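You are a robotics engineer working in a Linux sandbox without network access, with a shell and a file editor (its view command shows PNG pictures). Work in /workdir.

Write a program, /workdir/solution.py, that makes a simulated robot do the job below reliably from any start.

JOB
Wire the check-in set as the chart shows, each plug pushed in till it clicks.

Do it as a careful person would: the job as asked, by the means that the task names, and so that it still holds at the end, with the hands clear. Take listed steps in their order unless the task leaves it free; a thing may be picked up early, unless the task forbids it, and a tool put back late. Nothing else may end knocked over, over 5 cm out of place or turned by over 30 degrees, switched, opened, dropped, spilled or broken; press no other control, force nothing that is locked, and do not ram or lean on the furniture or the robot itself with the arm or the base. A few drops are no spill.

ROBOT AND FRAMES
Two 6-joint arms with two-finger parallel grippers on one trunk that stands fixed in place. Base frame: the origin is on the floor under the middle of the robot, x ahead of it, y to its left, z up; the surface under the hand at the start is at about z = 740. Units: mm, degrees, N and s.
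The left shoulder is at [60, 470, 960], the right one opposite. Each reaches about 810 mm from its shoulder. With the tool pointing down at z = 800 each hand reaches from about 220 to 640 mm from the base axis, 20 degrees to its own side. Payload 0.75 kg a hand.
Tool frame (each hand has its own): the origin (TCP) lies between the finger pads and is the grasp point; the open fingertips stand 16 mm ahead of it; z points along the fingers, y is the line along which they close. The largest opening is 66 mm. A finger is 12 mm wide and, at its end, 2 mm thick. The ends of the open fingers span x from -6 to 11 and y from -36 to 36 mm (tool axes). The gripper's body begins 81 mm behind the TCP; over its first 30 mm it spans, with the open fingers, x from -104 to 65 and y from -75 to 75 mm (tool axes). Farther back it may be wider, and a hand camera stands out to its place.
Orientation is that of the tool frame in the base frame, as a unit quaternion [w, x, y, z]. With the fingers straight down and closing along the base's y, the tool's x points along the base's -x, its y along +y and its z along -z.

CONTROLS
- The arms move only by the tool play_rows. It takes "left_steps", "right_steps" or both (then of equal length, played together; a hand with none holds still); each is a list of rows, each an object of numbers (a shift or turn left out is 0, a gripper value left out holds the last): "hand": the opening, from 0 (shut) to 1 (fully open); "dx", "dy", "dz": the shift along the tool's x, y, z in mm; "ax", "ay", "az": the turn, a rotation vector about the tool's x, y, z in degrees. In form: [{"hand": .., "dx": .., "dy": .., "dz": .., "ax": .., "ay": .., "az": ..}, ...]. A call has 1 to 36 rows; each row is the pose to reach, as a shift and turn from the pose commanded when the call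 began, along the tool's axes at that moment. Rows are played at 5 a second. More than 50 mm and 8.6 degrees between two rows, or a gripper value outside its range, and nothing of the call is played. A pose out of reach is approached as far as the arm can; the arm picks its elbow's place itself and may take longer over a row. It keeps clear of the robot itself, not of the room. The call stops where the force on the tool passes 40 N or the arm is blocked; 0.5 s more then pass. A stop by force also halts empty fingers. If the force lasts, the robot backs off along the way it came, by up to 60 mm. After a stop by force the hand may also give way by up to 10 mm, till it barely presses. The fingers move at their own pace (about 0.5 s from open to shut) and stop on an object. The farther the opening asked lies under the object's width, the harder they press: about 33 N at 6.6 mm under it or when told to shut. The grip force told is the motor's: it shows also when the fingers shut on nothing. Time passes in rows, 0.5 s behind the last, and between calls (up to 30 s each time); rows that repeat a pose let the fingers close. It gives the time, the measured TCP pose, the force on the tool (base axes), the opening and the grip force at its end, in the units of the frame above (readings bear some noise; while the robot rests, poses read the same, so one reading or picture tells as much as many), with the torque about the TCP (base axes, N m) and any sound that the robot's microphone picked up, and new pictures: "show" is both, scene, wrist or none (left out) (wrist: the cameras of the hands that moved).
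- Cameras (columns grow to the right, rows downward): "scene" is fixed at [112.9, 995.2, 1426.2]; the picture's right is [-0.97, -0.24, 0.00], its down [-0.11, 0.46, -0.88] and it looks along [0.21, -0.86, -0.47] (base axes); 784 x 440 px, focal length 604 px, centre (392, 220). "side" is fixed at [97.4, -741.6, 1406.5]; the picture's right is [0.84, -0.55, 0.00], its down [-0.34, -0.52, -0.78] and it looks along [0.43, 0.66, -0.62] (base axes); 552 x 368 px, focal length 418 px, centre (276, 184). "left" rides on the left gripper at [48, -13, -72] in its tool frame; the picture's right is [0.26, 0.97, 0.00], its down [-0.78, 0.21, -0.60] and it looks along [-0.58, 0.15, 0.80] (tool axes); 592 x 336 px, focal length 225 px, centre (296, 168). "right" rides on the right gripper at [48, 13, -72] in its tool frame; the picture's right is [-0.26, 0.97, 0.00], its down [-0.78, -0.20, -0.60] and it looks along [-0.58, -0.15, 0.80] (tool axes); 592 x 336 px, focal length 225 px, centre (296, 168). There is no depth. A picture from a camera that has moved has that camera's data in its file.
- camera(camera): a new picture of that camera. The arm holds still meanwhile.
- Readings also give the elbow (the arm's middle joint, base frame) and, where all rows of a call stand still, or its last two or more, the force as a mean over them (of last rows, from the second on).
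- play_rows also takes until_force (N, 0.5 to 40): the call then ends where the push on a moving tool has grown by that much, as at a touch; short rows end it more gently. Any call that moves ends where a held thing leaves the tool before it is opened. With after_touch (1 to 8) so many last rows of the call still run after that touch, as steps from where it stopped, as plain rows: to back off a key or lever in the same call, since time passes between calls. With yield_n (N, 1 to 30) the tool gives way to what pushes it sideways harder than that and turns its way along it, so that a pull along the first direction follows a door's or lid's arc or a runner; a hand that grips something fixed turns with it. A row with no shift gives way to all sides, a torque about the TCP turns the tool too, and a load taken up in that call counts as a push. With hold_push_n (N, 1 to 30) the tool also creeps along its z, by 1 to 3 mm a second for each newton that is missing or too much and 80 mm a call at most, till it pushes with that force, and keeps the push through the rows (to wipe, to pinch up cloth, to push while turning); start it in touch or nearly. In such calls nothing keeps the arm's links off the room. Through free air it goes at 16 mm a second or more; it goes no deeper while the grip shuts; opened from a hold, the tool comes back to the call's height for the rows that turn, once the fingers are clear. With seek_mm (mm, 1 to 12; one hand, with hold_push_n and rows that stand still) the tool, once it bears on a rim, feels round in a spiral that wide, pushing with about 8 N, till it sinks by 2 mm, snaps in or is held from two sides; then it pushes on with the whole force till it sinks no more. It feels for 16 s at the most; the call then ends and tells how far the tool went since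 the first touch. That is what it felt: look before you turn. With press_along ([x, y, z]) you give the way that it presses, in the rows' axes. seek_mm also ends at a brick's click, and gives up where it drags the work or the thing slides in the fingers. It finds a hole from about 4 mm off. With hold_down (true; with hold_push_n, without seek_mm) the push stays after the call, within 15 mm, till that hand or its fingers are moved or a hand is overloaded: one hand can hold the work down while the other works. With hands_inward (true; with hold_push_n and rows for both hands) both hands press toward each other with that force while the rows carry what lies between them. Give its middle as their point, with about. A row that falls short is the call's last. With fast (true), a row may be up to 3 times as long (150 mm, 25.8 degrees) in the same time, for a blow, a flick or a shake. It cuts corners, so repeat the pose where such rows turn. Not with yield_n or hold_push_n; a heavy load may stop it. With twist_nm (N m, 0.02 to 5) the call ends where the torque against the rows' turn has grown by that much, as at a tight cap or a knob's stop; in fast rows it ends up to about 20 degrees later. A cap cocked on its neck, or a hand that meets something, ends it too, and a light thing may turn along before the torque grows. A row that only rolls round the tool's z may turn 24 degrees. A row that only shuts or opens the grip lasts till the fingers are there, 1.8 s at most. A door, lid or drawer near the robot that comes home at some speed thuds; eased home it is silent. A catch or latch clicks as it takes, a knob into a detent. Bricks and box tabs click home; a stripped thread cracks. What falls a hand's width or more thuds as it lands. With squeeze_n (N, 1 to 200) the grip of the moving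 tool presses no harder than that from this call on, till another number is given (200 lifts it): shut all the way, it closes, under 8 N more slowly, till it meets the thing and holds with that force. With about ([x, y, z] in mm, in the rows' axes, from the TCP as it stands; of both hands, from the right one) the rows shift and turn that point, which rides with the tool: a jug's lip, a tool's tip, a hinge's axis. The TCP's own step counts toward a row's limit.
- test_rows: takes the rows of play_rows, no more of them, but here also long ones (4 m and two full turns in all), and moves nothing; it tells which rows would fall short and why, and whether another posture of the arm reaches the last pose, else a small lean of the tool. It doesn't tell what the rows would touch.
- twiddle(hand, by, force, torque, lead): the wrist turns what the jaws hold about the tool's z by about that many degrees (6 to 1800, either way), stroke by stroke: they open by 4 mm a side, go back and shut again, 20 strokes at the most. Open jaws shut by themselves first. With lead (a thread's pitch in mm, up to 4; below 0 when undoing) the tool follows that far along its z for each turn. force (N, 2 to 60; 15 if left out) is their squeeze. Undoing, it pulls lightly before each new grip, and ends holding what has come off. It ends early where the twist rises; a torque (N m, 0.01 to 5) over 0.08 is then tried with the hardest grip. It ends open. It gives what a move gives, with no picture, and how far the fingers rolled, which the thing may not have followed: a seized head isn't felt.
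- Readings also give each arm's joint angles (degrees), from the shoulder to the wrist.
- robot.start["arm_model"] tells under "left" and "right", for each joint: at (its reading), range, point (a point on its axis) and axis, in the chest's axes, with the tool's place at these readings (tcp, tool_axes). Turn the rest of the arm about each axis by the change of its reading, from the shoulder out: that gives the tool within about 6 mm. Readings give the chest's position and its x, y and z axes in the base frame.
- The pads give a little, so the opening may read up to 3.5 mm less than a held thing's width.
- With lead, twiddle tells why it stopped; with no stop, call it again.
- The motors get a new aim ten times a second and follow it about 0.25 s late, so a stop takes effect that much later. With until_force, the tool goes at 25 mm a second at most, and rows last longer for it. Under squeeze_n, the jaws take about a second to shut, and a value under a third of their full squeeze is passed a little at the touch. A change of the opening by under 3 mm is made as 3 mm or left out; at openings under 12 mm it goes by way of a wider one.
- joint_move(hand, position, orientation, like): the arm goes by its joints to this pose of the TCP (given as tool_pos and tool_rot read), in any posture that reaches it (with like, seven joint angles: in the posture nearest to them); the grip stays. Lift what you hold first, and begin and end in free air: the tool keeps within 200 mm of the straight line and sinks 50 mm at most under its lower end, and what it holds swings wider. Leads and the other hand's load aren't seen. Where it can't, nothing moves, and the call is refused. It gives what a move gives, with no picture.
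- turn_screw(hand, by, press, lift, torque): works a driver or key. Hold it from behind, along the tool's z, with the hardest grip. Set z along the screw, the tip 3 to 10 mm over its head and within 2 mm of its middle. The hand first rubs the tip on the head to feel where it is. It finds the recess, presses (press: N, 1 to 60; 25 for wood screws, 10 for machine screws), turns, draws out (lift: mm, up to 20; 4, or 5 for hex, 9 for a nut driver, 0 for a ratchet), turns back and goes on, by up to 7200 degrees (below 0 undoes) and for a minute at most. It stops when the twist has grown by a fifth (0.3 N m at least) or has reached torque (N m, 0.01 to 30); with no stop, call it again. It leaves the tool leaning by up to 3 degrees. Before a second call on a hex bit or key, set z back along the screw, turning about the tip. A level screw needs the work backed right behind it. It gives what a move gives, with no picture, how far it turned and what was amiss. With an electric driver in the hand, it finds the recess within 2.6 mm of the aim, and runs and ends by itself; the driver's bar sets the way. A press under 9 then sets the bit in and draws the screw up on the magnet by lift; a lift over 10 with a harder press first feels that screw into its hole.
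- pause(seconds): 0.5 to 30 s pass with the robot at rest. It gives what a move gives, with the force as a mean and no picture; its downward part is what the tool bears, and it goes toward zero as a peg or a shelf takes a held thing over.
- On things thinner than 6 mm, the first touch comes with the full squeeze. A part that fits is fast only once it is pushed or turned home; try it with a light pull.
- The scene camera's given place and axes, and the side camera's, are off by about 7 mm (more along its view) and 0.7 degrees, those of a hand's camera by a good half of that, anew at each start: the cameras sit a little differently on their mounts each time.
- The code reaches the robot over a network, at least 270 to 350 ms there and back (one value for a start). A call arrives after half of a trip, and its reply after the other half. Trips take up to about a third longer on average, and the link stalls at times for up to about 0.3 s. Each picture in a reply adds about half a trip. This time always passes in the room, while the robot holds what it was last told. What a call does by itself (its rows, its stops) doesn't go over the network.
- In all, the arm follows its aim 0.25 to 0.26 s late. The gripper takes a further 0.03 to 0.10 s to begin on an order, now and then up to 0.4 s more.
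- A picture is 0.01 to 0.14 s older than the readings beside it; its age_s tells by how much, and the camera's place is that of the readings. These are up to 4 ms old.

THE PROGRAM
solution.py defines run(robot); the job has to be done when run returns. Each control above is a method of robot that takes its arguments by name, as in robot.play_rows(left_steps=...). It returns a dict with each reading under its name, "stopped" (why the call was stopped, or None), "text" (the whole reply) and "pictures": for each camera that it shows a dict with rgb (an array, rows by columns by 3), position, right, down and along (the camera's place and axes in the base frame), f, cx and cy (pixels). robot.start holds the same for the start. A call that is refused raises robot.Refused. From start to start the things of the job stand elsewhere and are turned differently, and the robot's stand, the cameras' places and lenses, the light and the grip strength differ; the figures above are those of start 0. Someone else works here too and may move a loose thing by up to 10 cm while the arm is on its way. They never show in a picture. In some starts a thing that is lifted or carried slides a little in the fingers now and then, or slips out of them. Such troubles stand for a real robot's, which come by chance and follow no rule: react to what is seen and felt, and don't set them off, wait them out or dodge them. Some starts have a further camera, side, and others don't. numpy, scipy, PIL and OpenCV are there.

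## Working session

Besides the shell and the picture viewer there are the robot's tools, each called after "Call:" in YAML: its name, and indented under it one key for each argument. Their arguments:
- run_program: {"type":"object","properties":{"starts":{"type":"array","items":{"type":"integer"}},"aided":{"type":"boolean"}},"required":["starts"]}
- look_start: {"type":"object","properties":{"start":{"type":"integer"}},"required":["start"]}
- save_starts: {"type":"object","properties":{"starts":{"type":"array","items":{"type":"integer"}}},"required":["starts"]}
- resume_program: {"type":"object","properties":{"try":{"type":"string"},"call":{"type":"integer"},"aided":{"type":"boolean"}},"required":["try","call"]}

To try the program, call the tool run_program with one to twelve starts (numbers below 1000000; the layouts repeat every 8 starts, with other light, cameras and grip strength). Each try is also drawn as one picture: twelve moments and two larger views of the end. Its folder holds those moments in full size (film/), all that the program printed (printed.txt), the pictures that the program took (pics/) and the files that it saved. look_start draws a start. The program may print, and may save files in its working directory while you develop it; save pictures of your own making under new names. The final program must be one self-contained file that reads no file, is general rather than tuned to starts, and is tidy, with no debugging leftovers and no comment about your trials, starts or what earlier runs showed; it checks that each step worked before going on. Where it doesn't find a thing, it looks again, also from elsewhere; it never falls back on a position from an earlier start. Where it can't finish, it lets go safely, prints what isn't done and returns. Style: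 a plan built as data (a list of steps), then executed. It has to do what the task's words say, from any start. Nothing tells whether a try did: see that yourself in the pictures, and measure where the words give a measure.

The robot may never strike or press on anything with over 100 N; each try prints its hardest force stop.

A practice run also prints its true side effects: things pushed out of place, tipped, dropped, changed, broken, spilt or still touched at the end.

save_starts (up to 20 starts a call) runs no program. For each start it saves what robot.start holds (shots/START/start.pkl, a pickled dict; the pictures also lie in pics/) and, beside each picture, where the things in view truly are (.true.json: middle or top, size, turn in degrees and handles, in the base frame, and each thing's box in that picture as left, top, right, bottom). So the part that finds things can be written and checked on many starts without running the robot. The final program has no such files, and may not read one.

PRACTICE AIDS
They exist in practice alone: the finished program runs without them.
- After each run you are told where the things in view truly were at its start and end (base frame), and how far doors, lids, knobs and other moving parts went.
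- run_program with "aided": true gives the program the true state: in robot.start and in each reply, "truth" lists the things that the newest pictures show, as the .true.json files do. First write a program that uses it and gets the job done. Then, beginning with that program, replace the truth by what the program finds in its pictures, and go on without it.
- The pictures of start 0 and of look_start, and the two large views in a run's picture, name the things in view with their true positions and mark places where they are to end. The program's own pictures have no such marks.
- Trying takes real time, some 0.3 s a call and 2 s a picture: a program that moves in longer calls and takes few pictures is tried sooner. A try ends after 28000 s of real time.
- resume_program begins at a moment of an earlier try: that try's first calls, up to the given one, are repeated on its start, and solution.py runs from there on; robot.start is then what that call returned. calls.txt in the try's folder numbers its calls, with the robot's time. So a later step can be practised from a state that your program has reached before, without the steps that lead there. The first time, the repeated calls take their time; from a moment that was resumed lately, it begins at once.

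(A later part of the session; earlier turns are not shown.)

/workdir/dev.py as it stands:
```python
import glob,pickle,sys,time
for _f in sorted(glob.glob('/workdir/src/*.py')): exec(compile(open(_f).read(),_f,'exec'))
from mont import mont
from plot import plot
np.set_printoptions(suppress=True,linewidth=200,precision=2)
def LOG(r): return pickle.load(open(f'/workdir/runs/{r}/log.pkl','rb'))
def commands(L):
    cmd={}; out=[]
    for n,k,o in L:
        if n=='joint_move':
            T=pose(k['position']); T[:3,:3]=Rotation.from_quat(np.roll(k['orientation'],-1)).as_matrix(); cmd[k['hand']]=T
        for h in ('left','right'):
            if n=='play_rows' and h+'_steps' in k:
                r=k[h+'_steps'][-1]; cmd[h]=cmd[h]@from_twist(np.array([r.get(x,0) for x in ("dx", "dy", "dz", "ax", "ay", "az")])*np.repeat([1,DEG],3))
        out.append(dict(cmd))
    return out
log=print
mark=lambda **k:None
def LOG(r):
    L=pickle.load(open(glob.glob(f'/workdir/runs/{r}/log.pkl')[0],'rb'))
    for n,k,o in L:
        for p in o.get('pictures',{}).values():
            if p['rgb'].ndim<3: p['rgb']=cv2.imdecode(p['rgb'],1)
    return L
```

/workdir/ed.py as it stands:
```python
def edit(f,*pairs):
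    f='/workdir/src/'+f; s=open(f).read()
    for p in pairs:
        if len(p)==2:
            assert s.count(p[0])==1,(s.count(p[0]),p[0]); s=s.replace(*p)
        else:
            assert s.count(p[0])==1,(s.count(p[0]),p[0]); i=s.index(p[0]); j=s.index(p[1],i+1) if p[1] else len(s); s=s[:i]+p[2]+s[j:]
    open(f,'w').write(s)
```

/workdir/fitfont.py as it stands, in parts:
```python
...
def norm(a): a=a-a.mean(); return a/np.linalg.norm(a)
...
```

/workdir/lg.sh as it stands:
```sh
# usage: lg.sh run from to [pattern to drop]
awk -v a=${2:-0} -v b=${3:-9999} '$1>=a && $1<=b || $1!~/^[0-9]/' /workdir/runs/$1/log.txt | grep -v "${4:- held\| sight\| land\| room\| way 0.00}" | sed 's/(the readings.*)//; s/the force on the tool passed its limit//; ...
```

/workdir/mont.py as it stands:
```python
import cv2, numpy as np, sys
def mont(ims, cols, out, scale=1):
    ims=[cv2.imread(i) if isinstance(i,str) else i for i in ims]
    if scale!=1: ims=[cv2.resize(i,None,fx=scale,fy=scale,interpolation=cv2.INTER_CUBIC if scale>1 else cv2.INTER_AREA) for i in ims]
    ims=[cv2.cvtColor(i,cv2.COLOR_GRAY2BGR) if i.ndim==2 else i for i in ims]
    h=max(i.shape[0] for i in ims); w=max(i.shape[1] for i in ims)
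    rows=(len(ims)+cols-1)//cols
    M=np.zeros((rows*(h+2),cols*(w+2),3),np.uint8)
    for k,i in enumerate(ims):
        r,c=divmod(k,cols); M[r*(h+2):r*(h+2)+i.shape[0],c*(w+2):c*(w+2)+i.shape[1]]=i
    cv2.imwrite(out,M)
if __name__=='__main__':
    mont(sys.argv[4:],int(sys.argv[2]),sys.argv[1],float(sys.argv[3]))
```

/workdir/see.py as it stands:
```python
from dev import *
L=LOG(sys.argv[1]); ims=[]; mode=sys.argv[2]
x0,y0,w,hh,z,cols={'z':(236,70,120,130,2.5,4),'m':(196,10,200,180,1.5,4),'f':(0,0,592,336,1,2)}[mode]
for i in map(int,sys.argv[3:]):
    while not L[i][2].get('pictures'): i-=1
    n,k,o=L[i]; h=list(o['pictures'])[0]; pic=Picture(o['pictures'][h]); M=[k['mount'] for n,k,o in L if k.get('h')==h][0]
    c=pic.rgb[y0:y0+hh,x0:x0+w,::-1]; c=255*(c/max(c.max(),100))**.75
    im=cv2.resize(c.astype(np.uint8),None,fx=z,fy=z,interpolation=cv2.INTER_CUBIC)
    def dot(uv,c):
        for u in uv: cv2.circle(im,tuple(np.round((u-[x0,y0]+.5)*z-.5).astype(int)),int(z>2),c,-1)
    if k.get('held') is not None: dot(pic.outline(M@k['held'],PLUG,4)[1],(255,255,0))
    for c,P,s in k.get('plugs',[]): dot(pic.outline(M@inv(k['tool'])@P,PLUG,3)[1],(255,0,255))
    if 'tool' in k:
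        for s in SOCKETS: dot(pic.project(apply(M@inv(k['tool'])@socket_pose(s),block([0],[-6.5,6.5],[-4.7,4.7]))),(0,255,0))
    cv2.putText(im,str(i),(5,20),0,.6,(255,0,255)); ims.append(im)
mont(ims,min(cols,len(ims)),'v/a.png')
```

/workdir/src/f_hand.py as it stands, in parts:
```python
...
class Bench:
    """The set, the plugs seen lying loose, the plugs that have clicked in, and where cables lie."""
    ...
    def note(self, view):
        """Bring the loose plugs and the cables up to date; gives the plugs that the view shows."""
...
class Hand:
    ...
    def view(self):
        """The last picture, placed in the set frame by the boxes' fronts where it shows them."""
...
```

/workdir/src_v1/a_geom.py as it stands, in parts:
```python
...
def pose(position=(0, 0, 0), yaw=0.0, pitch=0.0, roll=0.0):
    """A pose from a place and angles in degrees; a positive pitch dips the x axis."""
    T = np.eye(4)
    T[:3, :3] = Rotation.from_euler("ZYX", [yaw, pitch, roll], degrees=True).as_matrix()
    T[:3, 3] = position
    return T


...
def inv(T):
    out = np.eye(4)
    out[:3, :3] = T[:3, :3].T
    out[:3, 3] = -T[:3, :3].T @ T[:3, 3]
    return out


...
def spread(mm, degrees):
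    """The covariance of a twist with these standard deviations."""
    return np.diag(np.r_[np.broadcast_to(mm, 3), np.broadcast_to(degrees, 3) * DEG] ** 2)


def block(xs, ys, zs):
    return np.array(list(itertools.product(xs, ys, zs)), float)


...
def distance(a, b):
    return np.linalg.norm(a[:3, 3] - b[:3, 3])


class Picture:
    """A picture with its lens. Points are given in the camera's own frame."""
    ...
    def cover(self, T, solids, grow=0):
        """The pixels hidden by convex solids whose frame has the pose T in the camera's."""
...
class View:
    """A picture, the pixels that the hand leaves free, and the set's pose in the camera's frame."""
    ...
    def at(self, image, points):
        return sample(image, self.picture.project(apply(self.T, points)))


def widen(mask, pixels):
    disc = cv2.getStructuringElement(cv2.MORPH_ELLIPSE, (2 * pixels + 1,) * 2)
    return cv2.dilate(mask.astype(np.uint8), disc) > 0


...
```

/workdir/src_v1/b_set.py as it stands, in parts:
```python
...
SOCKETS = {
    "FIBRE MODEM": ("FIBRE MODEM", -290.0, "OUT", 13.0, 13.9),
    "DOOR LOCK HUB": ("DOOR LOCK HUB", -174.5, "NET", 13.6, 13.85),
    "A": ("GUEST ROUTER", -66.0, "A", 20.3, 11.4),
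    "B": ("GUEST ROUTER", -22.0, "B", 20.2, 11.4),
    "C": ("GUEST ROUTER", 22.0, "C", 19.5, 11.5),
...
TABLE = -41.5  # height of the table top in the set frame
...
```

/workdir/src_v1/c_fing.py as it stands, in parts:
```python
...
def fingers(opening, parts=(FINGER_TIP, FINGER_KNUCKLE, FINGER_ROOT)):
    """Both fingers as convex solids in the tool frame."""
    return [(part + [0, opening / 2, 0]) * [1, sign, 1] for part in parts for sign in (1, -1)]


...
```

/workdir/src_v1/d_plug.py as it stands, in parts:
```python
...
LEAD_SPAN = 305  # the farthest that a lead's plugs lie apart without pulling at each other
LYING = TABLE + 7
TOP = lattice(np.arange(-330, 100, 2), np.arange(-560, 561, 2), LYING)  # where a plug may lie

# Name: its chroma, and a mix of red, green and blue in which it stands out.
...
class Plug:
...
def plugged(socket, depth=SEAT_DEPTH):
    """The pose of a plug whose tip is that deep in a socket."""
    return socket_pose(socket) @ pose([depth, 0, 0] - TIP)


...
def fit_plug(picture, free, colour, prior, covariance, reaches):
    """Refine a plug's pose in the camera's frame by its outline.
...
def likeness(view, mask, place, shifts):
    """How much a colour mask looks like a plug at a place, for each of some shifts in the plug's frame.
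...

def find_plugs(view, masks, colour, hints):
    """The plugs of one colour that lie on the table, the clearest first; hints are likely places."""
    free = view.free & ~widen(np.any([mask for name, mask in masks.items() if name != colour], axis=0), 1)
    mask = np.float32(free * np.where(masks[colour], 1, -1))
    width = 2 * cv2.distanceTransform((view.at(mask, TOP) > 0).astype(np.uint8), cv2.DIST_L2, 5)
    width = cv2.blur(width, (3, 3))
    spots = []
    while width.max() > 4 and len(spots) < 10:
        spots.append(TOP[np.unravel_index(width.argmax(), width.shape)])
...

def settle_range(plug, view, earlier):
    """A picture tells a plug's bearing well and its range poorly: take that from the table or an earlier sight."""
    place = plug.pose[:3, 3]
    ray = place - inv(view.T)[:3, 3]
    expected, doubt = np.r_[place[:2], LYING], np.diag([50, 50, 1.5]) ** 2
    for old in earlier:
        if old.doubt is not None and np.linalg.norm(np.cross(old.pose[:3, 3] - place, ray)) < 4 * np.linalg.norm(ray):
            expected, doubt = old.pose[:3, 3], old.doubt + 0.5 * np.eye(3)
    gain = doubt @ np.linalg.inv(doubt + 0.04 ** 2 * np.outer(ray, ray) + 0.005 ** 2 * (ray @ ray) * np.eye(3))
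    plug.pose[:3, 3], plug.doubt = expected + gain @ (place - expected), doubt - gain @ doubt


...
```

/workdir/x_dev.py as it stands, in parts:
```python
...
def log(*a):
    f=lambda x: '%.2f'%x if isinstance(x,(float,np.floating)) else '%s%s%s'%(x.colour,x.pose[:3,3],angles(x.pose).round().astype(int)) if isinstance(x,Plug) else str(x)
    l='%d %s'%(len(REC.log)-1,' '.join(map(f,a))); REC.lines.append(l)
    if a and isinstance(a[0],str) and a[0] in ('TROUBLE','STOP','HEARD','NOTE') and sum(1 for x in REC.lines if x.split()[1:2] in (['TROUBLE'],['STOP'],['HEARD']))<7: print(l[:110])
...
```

```bash
cd /workdir; sh lg.sh 013_start7 36 43 xxx; for s in 7 2; do sh lg.sh 013_start$s 27 400 " held\| sight\| land\| room\| way\|blue.*red" | sed 's/ang .*\] / /; s/None//' | awk '/seen/{$1="";print p,$0;p="";next}{if(p)print p;p=$0}' | sed 's/\[ /[/g; s/ \]/]/g; s/0\././g' ; done | grep -v "push 6\|push 10\|push 18"
```

```text
38 sight blue[-179.8 3. -35.4][-30 0 -1] 2.00
39 land [ 1.4 0.6 13.9] [ 1.9 0. 12.2]
40 held [ 0.1 -0.2 14.1] [-0.2 29.5 -0.1] 1.00 1 13.90
43 held [ 2.9 -0.5 20.2] [ 0.1 3.1 -0.9] 1.00 24 13.90
43 TROUBLE the arm can't go that way
cpu 26
32 B blue[-181. 2.5 -34.3][-30 2 10] direct .09 right 27
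49 B blue[-55.9 28.2 -34.9][8 2 2] direct .09 right 27
61 lined [-4.9 .9 -.4] F [-7.6 -12.5 2.3] T [1.2 -.9 -.4] d [-.4 .8 -.3 .1 -.1 -.3]  
62 in [1.9 .7 -1.5] F [-12.1 -16.1 3.7] T [1.4 -1.6 -1.2] d [-.6 .8 -.4 -.1 -.5 -.2]  
65 lined [-4.3 -.5 -1.4] F [-8.2 -11.6 1.9] T [1.5 .5 -.2] d [-.3 .9 -.7 .1 .3 -.3]  
66 in [2.2 .3 -.9] F [-12.3 -16.2 5.4] T [.4 -1.4 -.9] d [-.7 .8 -.4 .1 -.6 -.7]  
69 lined [-3.6 .8 .7] F [-7.9 -12.7 2.7] T [1.5 -.1 .] d [-.3 .8 -. -.3 -.2 -.]  
70 in [2.3 .6 -1.] F [-12.8 -18.1 5.6] T [1.4 -.5 -1.2] d [-.6 .8 -.3 -.2 -.6 -.3]  
70 q [52.8 -2.9 41.5 -31.2 57.1 7.2]
73 push 14 [7.6 -.8 -.5] F [-11.3 3.7 -1.9] T [.8 3. .2] d [-4.6 -.2 -.7 -1.8 .2 -.2]    seen 62 [6.5 -.4 -.] [.6 -1. .1]
75 push 22 [11.3 -.2 .5] F [-13.2 2.8 -5.5] T [-1.6 6.9 -1.1] d [-5.8 -.5 -.6 -2.9 -.6 .1]  snap  seen 64 [1.8 -.2 .4] [.8 -.5 .7]
76 push 26 [1.9 -.1 .5] F [-16. 4.5 -4.1] T [-1.9 8.1 -3.] d [-5.8 -.5 -.8 -3.7 -1. -.1]    seen 63 [1.6 -.2 .1] [.7 .3 .7]
77 push 30 [11. .1 .4] F [-29.3 -16.6 -1.5] T [2.1 7.3 -2.1] d [-5.9 -.5 -1. -3.9 -1.1 .]    seen 64 [1.6 . -.3] [.9 1.1 .3]
78 push 34 [11. .4 -.1] F [-23.1 -4. -1.6] T [-.5 7. -3.7] d [-6. -.7 -.9 -4.3 -1.5 .1]    seen 69 [11.2 . .3] [1.2 -.8 -.4]
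79 rest [11.5 .1 .] F [-.4 .3 .7] T [.5 .3 -.4] d [-.1 -.1 .1 .2 -.1 -.2]  
83 FIBRE MODEM blue[-73.5 104.8 -34.7][7 4 6] direct .06 left 22
92 lined [-4.3 .3 -1.1] F [-8.6 2.3 2.3] T [.5 1.2 .7] d [.3 .7 -.4 -. .1 .2]  
93 in [3.8 -.1 -1.] F [-14.1 5.3 4.] T [-.6 -1.5 .4] d [.5 .8 -.7 -.3 -.1 .6]  
93 q [-3.7 -41.4 8.3 16. 31.9 -34.9]
96 push 14 [6.1 .8 -.9] F [-5.8 -2.7 -6.1] T [1. 6.4 .7] d [1.9 -.4 -1.2 .7 -.9 .]    seen 42 [6.8 .1 -.9] [-.2 -.3 .1]
98 push 22 [9.4 .7 -.7] F [-16.8 -1.7 -5.2] T [1.8 6.6 .5] d [3. -.8 -1.4 1.2 -2.1 -.1]    seen 46 [9.3 .2 -.4] [-.6 -.6 -.3]
99 push 26 [12.4 1. -.2] F [-15.8 -1.8 -6.6] T [1.8 6.8 1.2] d [3.5 -.9 -1.8 1.1 -1.9 .2]  snap  seen 40 [12.4 .3 -.3] [-.4 . -.5]
100 push 30 [12.6 1.2 -.4] F [-22.8 -3.6 -1.6] T [3.3 8. 2.5] d [4.2 -1. -2.1 1.4 -3.2 .4]    seen 39 [12.6 .3 -.3] [-.2 -.3 -.5]
101 push 34 [12.9 1.4 -.6] F [-26.1 -3. .4] T [2.5 8.6 2.9] d [4.8 -1.1 -2.2 2. -3.9 .1]    seen 42 [12.5 .2 -.8] [-.2 .6 -.7]
102 rest [12.4 .7 -1.] F [-1.2 -.3 -.5] T [.8 -.6 .9] d [. .1 -.1 .2 .1 -.2]  
105 DOOR LOCK HUB red[-8.5 268.2 -34.7][-14 2 4] direct .20 left 18
119 lined [-5.8 .4 .2] F [-1.9 7.7 2.3] T [-.6 -1. .1] d [.3 1.1 -1.1 -.3 .5 .5]  
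120 in [2.9 -.1 -.7] F [-17.5 11.2 5.6] T [-.6 -1.6 1.1] d [.5 .7 -. .1 -1.1 .5]  
120 q [-4.9 -29. 54. 1.7 52.1 -38.3]
123 push 14 [5.7 1.2 -.3] F [-23.2 7.5 -3.8] T [-1.7 1. -1.2] d [3. -.6 -.4 1.5 -1.7 -.4]    seen 45 [5.6 .4 .] [-. .5 .6]
125 push 22 [8. 1.2 -.3] F [-13. -4.3 -4.6] T [1.7 5.9 .8] d [4.8 -.6 -1.3 2.3 -1.9 -.]    seen 47 [7.3 .3 .] [-.1 1.2 .3]
126 push 26 [11.6 1.2 -.1] F [-22.1 -.4 -6.6] T [.6 6.8 .7] d [5.7 -.8 -1.4 2.2 -2. .1]  snap  seen 39 [11.4 .2 .1] [-.3 .6 -.2]
127 STOP stopped in row 4 (left hand): at 40 N (the readings
127 push 30 [11.7 .4 -.2] F [-.1 1.3 1.] T [-1.4 -2. .2] d [. . -. -. . .]    seen 41 [11.3 .1 -.] [-.2 1.1 -.]
128 rest [11.4 .2 -.3] F [-.4 .3 .9] T [-.3 -1. -.3] d [-. -. .1 .1 -.1 -.2]  
35 lined [-4. .3 .3] F [-4. 6.5 2.1] T [.6 .9 1.7] d [.3 1. -.7 . .2 .2]  
36 in [3.9 -.3 -1.5] F [-1.4 12.6 1.2] T [-.8 -1.3 .6] d [.5 .6 -.1 -.2 -.5 .5]  
36 q [-46.7 -25.1 47.3 19.4 57.2 -66.8]
39 push 14 [3.7 -1.1 -1.3] F [-16.2 4.3 -3.1] T [-1. 4.4 1.7] d [4.4 -.3 -.5 2.1 -1. -.]    seen 62 [3.4 -.7 -.6] [-.6 -.4 .6]
41 push 22 [1.7 .1 -1.8] F [-1. -1.6 -3.8] T [.2 4.3 .9] d [6. -.5 -1. 2.8 -1. -.1]    seen 76 [1.2 .5 -1.5] [-1.8 2.1 .1]
42 push 26 [13.2 -.2 -2.1] F [-11.7 -9.6 -6.8] T [-.6 4.8 1.2] d [6. -.5 -1.3 3.1 -1. -.1]  snap  seen 89 [12.6 .6 -1.1] [-2. 1.5 .3]
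43 push 30 [13.5 -.6 -2.5] F [-17.1 -6.4 -2.6] T [. 4.1 3.9] d [6.1 -.7 -1.3 3.9 -1.6 .]    seen 83 [12.7 .2 -.2] [-1.7 -.8 .2]
44 push 34 [13.2 -.8 -1.2] F [-2.5 -3.4 -3.7] T [1.2 5.7 3.8] d [6.2 -.8 -1.4 4.1 -2.1 .1]    seen 83 [12.9 -. .6] [-2.2 -3.1 .8]
45 rest [12.6 .4 .2] F [-2.4 5.6 -3.2] T [-1.6 -.6 .2] d [-.1 .3 -.5 .1 .2 -.2]  
48 FIBRE MODEM blue[-73. 154.7 -34.9][11 3 -4] direct .17 left 18
57 lined [-4.8 .6 .4] F [-7.2 2.1 1.9] T [-.4 -.5 -.1] d [.2 .7 -.5 -. . .]  
58 in [2.2 -1.3 -1.6] F [-11.6 3.4 3.8] T [-.5 -1.7 .8] d [.6 .5 -.3 .1 -.8 .5]  
61 lined [-4.1 1. .7] F [-8.1 2.6 1.9] T [.2 -.9 .5] d [.3 .8 -.5 -.3 .1 .4]  
62 in [3.4 .5 -2.1] F [-1.2 3. 1.7] T [. -.7 .8] d [.3 .6 -.7 -. . .2]  
62 q [-16.5 -46.7 86.2 -1.7 5. -27.6]
65 push 14 [4.7 . -2.5] F [-15.7 1. -1.2] T [-.4 -1.4 2.9] d [1.8 -.4 -1.1 .8 -1.9 .]    seen 35 [4.2 .4 -2.3] [-.5 .4 -.]
67 push 22 [5.2 -.3 -3.2] F [-2.1 -1.2 6.4] T [4.5 -5.7 4.4] d [2.7 -.7 -1.6 1.4 -3.1 -.1]    seen 34 [4.4 .3 -2.3] [-.4 .1 -.1]
68 push 26 [5.5 -.3 -3.5] F [-23.7 -1.6 7.1] T [6.7 -9.9 4.] d [3.2 -.9 -1.8 1.5 -3.9 -.]    seen 32 [4.6 .3 -2.2] [-.4 -. -.2]
69 push 30 [5.6 -.5 -3.4] F [-3.5 -.8 5.7] T [4.6 -11.2 4.] d [3.7 -.9 -2.2 1.7 -4.4 .1]    seen 34 [4.8 .3 -2.3] [-.4 -.3 -.1]
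70 push 34 [6. -.4 -3.3] F [-36.7 -.3 7.9] T [3.1 -15.8 4.4] d [4.2 -1.1 -2.4 1.9 -5. .]    seen 34 [4.7 .3 -2.] [-.3 -.4 -.2]
71 rest [4.6 .2 -2.5] F [5.9 -2.9 -.3] T [1.5 -.9 .8] d [-.1 .3 -.4 .1 .2 -.]  
74 DOOR LOCK HUB red[-7.4 289.8 -35.][0 1 1] direct .39 left 18
87 lined [-4.1 .2 .2] F [-6.9 4.1 2.1] T [.4 -.3 .5] d [.3 .7 -.4 -.1 -.1 .2]  
88 in [.8 -2.1 -2.1] F [-8.6 4.3 4.2] T [1.4 1.5 .1] d [.8 .7 -.7 .1 -.2 .2]  
91 lined [-4. -.9 -.] F [-6.6 4.8 2.3] T [-.9 -.9 -.] d [.4 .6 -.3 -.3 -.1 .4]  
92 in [2.7 -.1 -.8] F [-7.9 3.9 5.7] T [1.5 .2 .9] d [.6 .9 -1. -.3 .2 .5]  
92 q [-33.6 -44. 84.5 18.7 37.5 -58.7]
95 push 14 [7. -.2 .] F [-11.5 -2.1 -2.7] T [.5 5.3 1.] d [2.7 -.4 -.8 1.5 -1. -.2]    seen 55 [7. .2 .9] [-.8 -1.8 -.2]
97 push 22 [1.9 -.5 .8] F [-19.3 -.9 -1.7] T [.8 5.1 1.8] d [4.4 -.6 -1.3 2.1 -1.8 -.1]    seen 49 [1.9 -.1 .8] [-1.3 -1.1 -1.2]
98 push 26 [11.3 -1.1 .4] F [-21.2 -4.3 1.2] T [.6 6.4 2.5] d [5.2 -.7 -1.6 2.3 -2. .2]    seen 49 [11. -.1 1.3] [-.4 -1.5 -1.6]
99 push 30 [11.3 -1.1 .5] F [-26.9 -2.4 2.6] T [2. 6.2 3.3] d [6.1 -.8 -1.8 2.7 -2.6 .2]    seen 48 [11.3 -.1 1.8] [-.1 -2.9 -1.5]
100 push 34 [12.3 -1.1 1.2] F [-32.2 -.5 -.3] T [2.1 5.5 3.4] d [6.9 -1. -2. 2.9 -3. .1]    seen 47 [11.8 -.4 1.2] [-.7 -3.3 -1.4]
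101 rest [11.8 -.1 .8] F [-4.1 2.5 3.] T [-.1 .2 1.2] d [-.1 .1 -.2 -. . .3]  
```

```bash
cd /workdir && sh lg.sh 013_start2 48 72 "push\|seen" | head -20; sh lg.sh 013_start2 74 104 "push\|seen" | tail -12; ls runs/013_start2/film; python3 see.py 013_start2 f 60 70 90 100; grep -n "^ *\(62\|70\|92\|100\)\b" runs/013_start2/calls.txt | cut -c1-80
```

```text
48 FIBRE MODEM blue[-73. 154.7 -34.9][11 3 -4] direct 0.17 left 18
49 sight blue[-72.4 154.3 -35. ][12 0 0] 1.99
49 way 0.00 [0. 0. 0.] 847
49 room ((0.29285714285714287), -2, 7, 1.5)
50 sight blue[-72. 154.2 -35.5][11 -3 0] 2.00
51 land [ 1.8 -0.6 12.6] [ 1.6 -0. 12. ]
52 held [ 0.3 0.4 14.7] [-0.1 17.5 0.7] 0.92 1 13.90
55 held [ 0.8 0.1 15.4] [-0.7 10.8 1. ] 0.82 1 13.90
56 held [ 0.6 0.4 16. ] [-0.8 7.4 0.8] 0.89 1 13.90
57 lined [-4.8 0.6 0.4] F [-7.2 2.1 1.9] T [-0.4 -0.5 -0.1] d [ 0.2 0.7 -0.5 -0. 0. 0. ] ang [-0.2 0.1 0. ] None
58 in [ 2.2 -1.3 -1.6] F [-11.6 3.4 3.8] T [-0.5 -1.7 0.8] d [ 0.6 0.5 -0.3 0.1 -0.8 0.5] ang [0. 0.9 0.3] None
59 held [ 0.7 0.4 16.3] [-0.7 4. 0.6] 0.87 1 13.90
60 held [ 0.5 0.5 16.8] [-0.9 2.7 0.6] 0.91 1 13.90
61 lined [-4.1 1. 0.7] F [-8.1 2.6 1.9] T [ 0.2 -0.9 0.5] d [ 0.3 0.8 -0.5 -0.3 0.1 0.4] ang [-0. -0.2 0.2] None
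62 in [ 3.4 0.5 -2.1] F [-10.2 3. 1.7] T [ 0. -0.7 0.8] d [ 0.3 0.6 -0.7 -0. 0. 0.2] ang [-0.1 0.4 0.1] None
62 q [-16.5 -46.7 86.2 -1.7 50. -27.6]
63 held [ 0.4 0.6 17.3] [-1.2 3. 0.7] 0.92 1 13.90
64 held [ 0.4 0.6 17.4] [-1.2 2.5 0.7] 0.92 1 13.90
65 held [ 0.3 0.6 17.4] [-1.2 2.6 0.6] 0.91 1 13.90
66 held [ 0.3 0.6 17.4] [-1.1 2.7 0.6] 0.93 1 13.90
92 in [ 2.7 -0.1 -0.8] F [-7.9 3.9 5.7] T [1.5 0.2 0.9] d [ 0.6 0.9 -1. -0.3 0.2 0.5] ang [-0.2 0.1 0.2] None
92 q [-33.6 -44. 84.5 18.7 37.5 -58.7]
93 held [ 1.9 0.1 11.1] [ 0.4 19.9 0.1] 0.95 1 13.90
94 held [ 2. 0.1 10.8] [ 0.2 20. 0.1] 0.95 1 13.90
95 held [ 2.1 0. 10.5] [ 0.1 19.2 0.4] 0.83 1 13.90
96 held [ 1.9 0.1 11.1] [ 0. 19.1 0.2] 0.79 24 13.90
97 held [ 2.1 0.1 11.2] [-0.1 20.3 -0.2] 0.67 24 13.90
98 held [ 2.3 0.1 10.9] [ 0.8 20.3 -0. ] 0.73 24 13.90
99 held [ 2.2 0.2 11. ] [ 1. 19. 0.4] 0.67 24 13.90
100 held [ 2.9 0.1 11.6] [ 0.6 19. 0.3] 0.63 24 13.90
101 rest [11.8 -0.1 0.8] F [-4.1 2.5 3. ] T [-0.1 0.2 1.2] d [-0.1 0.1 -0.2 -0. 0. 0.3] ang [-0. -2.3 -1.6] None
cpu 21
00_0s.png
01_20s.png
02_48s.png
03_72s.png
04_94s.png
05_115s.png
06_131s.png
07_154s.png
08_180s.png
09_216s.png
10_256s.png
11_293s.png
62:62 196.9 s play_rows
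70:70 216.0 s play_rows
92:92 263.6 s play_rows
100:100 283.6 s play_rows
```

View /workdir/v/a.png

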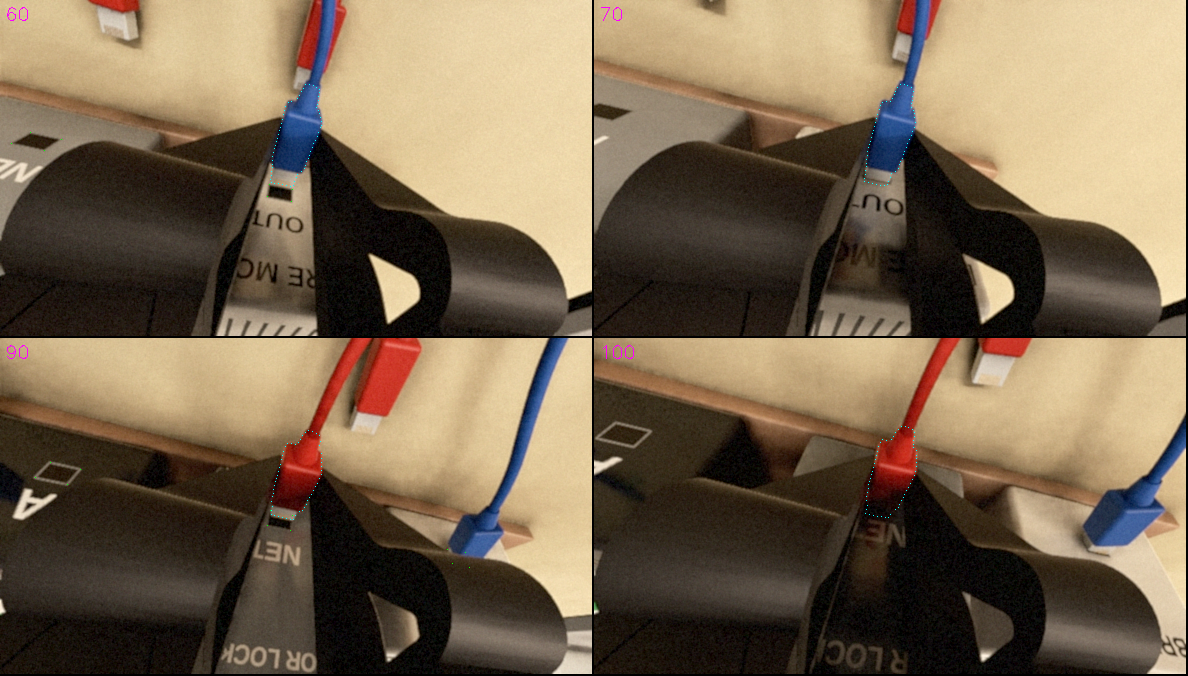

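```bash
cd /workdir && cat > held.py <<'E'
import sys,glob,re,numpy as np
R=[]
for r in sorted(glob.glob('runs/'+sys.argv[1])):
    cur=None
    for l in open(r+'/log.txt'):
        w=re.sub(r'[\[\],]',' ',l).split()
        if w[1:2]==['land']: cur=[r[5:8]+'_'+r.split('start')[1],int(w[0]),float(w[4]),float(w[7]),[]]; R.append(cur)
        elif w[1:2]==['held'] and cur: cur[4].append([float(w[2]),float(w[4]),float(w[6])])
        elif w[1:2] in (['push'],['in'],['TROUBLE']): cur=None
R=[r for r in R if len(r[4])>2]; R.sort(key=lambda r:r[4][0][1])
for i,r in enumerate(R): print('%s/%d land %.1f x%.0f z%.1f t%.0f d%.1f'%(r[0],r[1],r[2],*r[4][0],r[4][2][2]-r[4][0][2]),end='\n' if i%3==2 else ' | ')
E
python3 held.py '01[123]_*'; grep -c snap runs/013_start2/log.txt
```

```text
012_2/162 land 10.9 x3 z9.8 t26 d-0.7 | 012_3/206 land 11.0 x3 z10.1 t28 d0.6 | 012_2/124 land 11.5 x2 z10.2 t24 d-0.8
012_6/135 land 11.3 x3 z10.7 t20 d-0.1 | 012_7/37 land 11.3 x5 z10.7 t33 d-0.3 | 012_0/55 land 11.9 x3 z11.1 t18 d-1.8
012_6/153 land 11.9 x1 z11.1 t19 d-0.2 | 012_7/103 land 12.4 x3 z11.1 t23 d-1.7 | 012_0/237 land 11.6 x3 z11.2 t24 d-0.9
011_1/104 land 12.4 x4 z11.3 t37 d-0.1 | 012_2/48 land 11.9 x4 z11.3 t37 d-0.9 | 012_3/293 land 13.5 x6 z11.3 t33 d0.5
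012_3/112 land 11.3 x1 z11.4 t19 d-0.5 | 012_4/170 land 12.3 x2 z11.7 t22 d0.1 | 012_5/32 land 13.1 x4 z11.7 t33 d-1.3
011_1/34 land 12.5 x3 z11.8 t27 d-1.8 | 012_3/171 land 13.5 x2 z11.9 t22 d0.0 | 012_5/242 land 12.1 x0 z11.9 t22 d-0.1
012_7/212 land 12.5 x4 z11.9 t21 d-3.6 | 011_1/155 land 11.7 x3 z12.0 t22 d-0.3 | 012_0/39 land 11.8 x1 z12.0 t22 d-1.0
012_2/180 land 12.7 x2 z12.0 t21 d-10.0 | 012_6/185 land 11.8 x0 z12.0 t24 d-9.4 | 011_1/81 land 12.3 x2 z12.1 t24 d0.1
011_1/215 land 12.7 x2 z12.1 t25 d-5.0 | 012_0/92 land 12.3 x2 z12.1 t16 d-0.7 | 012_3/223 land 11.3 x0 z12.1 t22 d-0.8
012_6/204 land 13.0 x3 z12.1 t26 d0.3 | 012_7/562 land 12.8 x1 z12.1 t21 d-11.6 | 011_1/179 land 12.9 x1 z12.2 t21 d-1.4
012_4/189 land 11.8 x1 z12.2 t22 d-0.2 | 012_7/354 land 12.5 x1 z12.2 t17 d0.0 | 012_0/125 land 12.3 x-0 z12.4 t17 d-0.1
012_7/229 land 13.0 x2 z12.4 t21 d-1.2 | 011_1/194 land 11.8 x2 z12.5 t18 d1.1 | 011_1/131 land 12.3 x2 z12.6 t18 d-1.6
012_5/53 land 11.5 x5 z12.6 t14 d1.0 | 012_5/85 land 11.4 x4 z12.6 t18 d-1.4 | 012_6/53 land 12.0 x-0 z12.6 t22 d-0.3
012_4/111 land 12.6 x2 z12.7 t20 d1.9 | 012_7/371 land 12.2 x-1 z12.7 t23 d-0.7 | 013_2/80 land 12.2 x1 z12.7 t18 d1.2
012_3/127 land 12.6 x-2 z12.8 t19 d0.1 | 013_7/112 land 12.4 x4 z12.8 t17 d-0.3 | 012_0/210 land 12.8 x1 z12.9 t18 d-0.8
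012_7/247 land 13.5 x5 z12.9 t24 d-2.5 | 012_2/143 land 12.2 x0 z13.0 t23 d-3.7 | 012_7/76 land 13.4 x2 z13.2 t24 d-3.4
012_0/109 land 12.5 x1 z13.3 t22 d0.1 | 012_3/31 land 13.7 x6 z13.3 t38 d-1.3 | 012_7/612 land 12.3 x1 z13.3 t21 d-14.0
012_4/93 land 12.4 x3 z13.4 t39 d-0.7 | 012_4/129 land 11.9 x1 z13.4 t16 d2.5 | 012_7/396 land 10.8 x-1 z13.4 t31 d0.3
012_3/151 land 12.9 x2 z13.5 t22 d1.2 | 012_0/70 land 12.9 x2 z13.6 t31 d0.9 | 012_5/206 land 12.7 x-1 z13.7 t23 d0.4
012_5/261 land 13.6 x2 z13.7 t22 d0.5 | 012_4/40 land 12.2 x0 z14.2 t22 d1.5 | 012_2/31 land 13.5 x0 z14.4 t23 d0.1
012_2/275 land 11.9 x0 z14.5 t17 d1.6 | 012_7/131 land 14.7 x4 z14.5 t23 d-1.8 | 012_6/78 land 14.0 x4 z14.6 t21 d-0.3
013_7/86 land 13.4 x2 z14.6 t21 d1.3 | 013_2/51 land 12.6 x0 z14.7 t18 d-10.1 | 012_6/33 land 14.1 x3 z14.8 t22 d-1.1
013_2/29 land 13.2 x2 z15.0 t22 d0.5 | 013_7/55 land 14.4 x3 z15.1 t28 d-1.0 | 012_5/141 land 14.3 x-0 z15.2 t22 d0.5
012_6/223 land 14.7 x4 z15.4 t22 d-1.0 | 012_5/188 land 17.6 x4 z15.5 t46 d-0.4 | 012_6/114 land 13.2 x0 z15.5 t38 d-20.6
012_7/486 land 14.7 x5 z15.5 t28 d-1.5 | 012_2/91 land 12.5 x-0 z15.8 t33 d-1.5 | 012_7/534 land 15.1 x-5 z17.0 t36 d-12.3
012_2/253 land 15.7 x6 z17.8 t21 d-0.1 | 2
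```

```bash
cd /workdir && python3 - <<'E'
from ed import edit
edit('d_plug.py',
('def find_plugs(view, masks, colour, hints):','def settle_range',
'''def signed_mask(view, masks, colour):
    """1 where a colour is, -1 where it is not, and 0 where the hand or another lead blocks the view."""
    free = view.free & ~widen(np.any([mask for name, mask in masks.items() if name != colour], axis=0), 1)
    return np.float32(free * np.where(masks[colour], 1, -1))


def plug_near(view, mask, colour, spot):
    """How clearly a plug shows near a spot, from 0 to 2, and its pose."""
    shifts = block(np.arange(-12, 13, 2), np.arange(-4, 5, 2), [0])
    scores = np.array([likeness(view, mask, pose(spot, yaw), shifts) for yaw in range(0, 360, 12)])
    turn, shift = np.unravel_index(scores.argmax(), scores.shape)
    if scores.max() < 0.35:
        return 0, None
    guess = view.T @ pose(spot, 12 * turn) @ pose(shifts[shift])
    doubt = spread([4, 4, 2], [4, 3, 10]) if spot[2] < ALOFT else spread(5, [4, 8, 10])
    T, _, share = fit_plug(view.picture, mask != 0, colour, guess, doubt, (6, 4, 2, 2) if guess[2, 3] < 190 else (3, 2))
    place = inv(view.T) @ T
    score = likeness(view, mask, place, np.zeros((1, 3)))[0]
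    return (score + share) * (score > 0.45 and share > 0.6), place


def find_plugs(view, masks, colour, hints):
    """The loose plugs of one colour, on the table or caught above it, the clearest first; hints are likely places."""
    mask, eye = signed_mask(view, masks, colour), inv(view.T)[:3, 3]

    def on_ray(point, z):
        return eye + (point - eye) * (z - eye[2]) / (point[2] - eye[2])

    width = 2 * cv2.distanceTransform((view.at(mask, TOP) > 0).astype(np.uint8), cv2.DIST_L2, 5)
    width = cv2.blur(width, (3, 3))
    spots = []
    while width.max() > 4 and len(spots) < 10:
        spots.append((TOP[np.unravel_index(width.argmax(), width.shape)], (0, 12, 24, 36) if width.max() > 7 else (0,)))
        width[np.linalg.norm(TOP - spots[-1][0], axis=2) < 15] = 0
    spots += [(hint, (0,)) for hint in hints if all(np.linalg.norm(hint - spot) > 5 for spot, _ in spots)]
    found = []
    for spot, heights in spots:
        for height in heights:
            score, place = plug_near(view, mask, colour, on_ray(spot, spot[2] + height))
            if score > (1.4 if height else 0):
                found.append((score - 0.2 * (place[2, 3] > ALOFT), place))
            if score > 1.7:
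                break
    plugs = []
    for _, place in sorted(found, key=lambda item: -item[0]):
        if all(np.linalg.norm(on_ray(place[:3, 3], plug.pose[2, 3]) - plug.pose[:3, 3]) > 14 for plug in plugs):
            plugs.append(Plug(colour, place))
            plugs[-1].score = _  # DEV
    return plugs


'''),
('    expected, doubt = np.r_[place[:2], LYING], np.diag([50, 50, 1.5]) ** 2\n',
 '    height, mm = (LYING, 1.5) if place[2] < ALOFT else (place[2], 8)\n    expected, doubt = np.r_[place[:2], height], np.diag([50, 50, mm]) ** 2\n'),
('LYING = TABLE + 7\n','LYING = TABLE + 7\nALOFT = LYING + 8  # a plug above this rests on something other than the table\n'),
)
E
cat > t13.py <<'E'
from dev import *
def views(L):
    for i,(n,k,o) in enumerate(L):
        if 'plugs' not in k: continue
        pic=Picture(o['pictures'][k['h']]); free=~pic.cover(k['mount'],fingers(o[k['h']+'_opening']),3)
        yield i,k,View(pic,free,k['mount']@inv(k['tool']))
if __name__=='__main__':
  for r in sys.argv[2:]:
    L=LOG(r); b=Bench(); t=time.time(); n=0; out=[]
    for i,k,v in views(L):
        b.seated=k['seated'] if sys.argv[1]=='m' else {}; b.loose=[Plug(c,P) for c,P,s in k['plugs']]; n+=1
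        for p in b.note(v):
            if not any(c==p.colour and distance(P,p.pose)<5 for c,P,s in k['plugs']):
                near=min(SOCKETS,key=lambda s:distance(plugged(s),p.pose)); d=p.pose[:3,3]-plugged(near)[:3,3]
                out.append('%d %s%s %.1f'%(i,p.colour[0],('S%s'%d.round().astype(int) if np.linalg.norm(d)<20 else p.pose[:3,3].round().astype(int)),p.score))
    print(r,n,'%.2fs'%((time.time()-t)/n),'; '.join(out))
E
(python3 t13.py m 012_start0 012_start3 012_start4 012_start5 > v/o1.txt &  python3 t13.py u 012_start4 012_start6 > v/o2.txt; wait); cat v/o1.txt v/o2.txt | sed 's/  */ /g'
```

```text
012_start0 51 0.17s 202 y[-160 -253 -23] 1.7; 205 y[-156 -254 -34] 1.6
012_start3 51 0.15s 277 y[-170 26 -23] 1.6
012_start4 59 0.18s 
012_start5 46 0.19s 120 g[-56 34 -35] 1.8; 124 b[-96 -69 -34] 1.5; 161 r[-100 108 -8] 1.2; 186 r[-65 277 -35] 1.9
012_start4 59 0.20s 
012_start6 39 0.21s 
```

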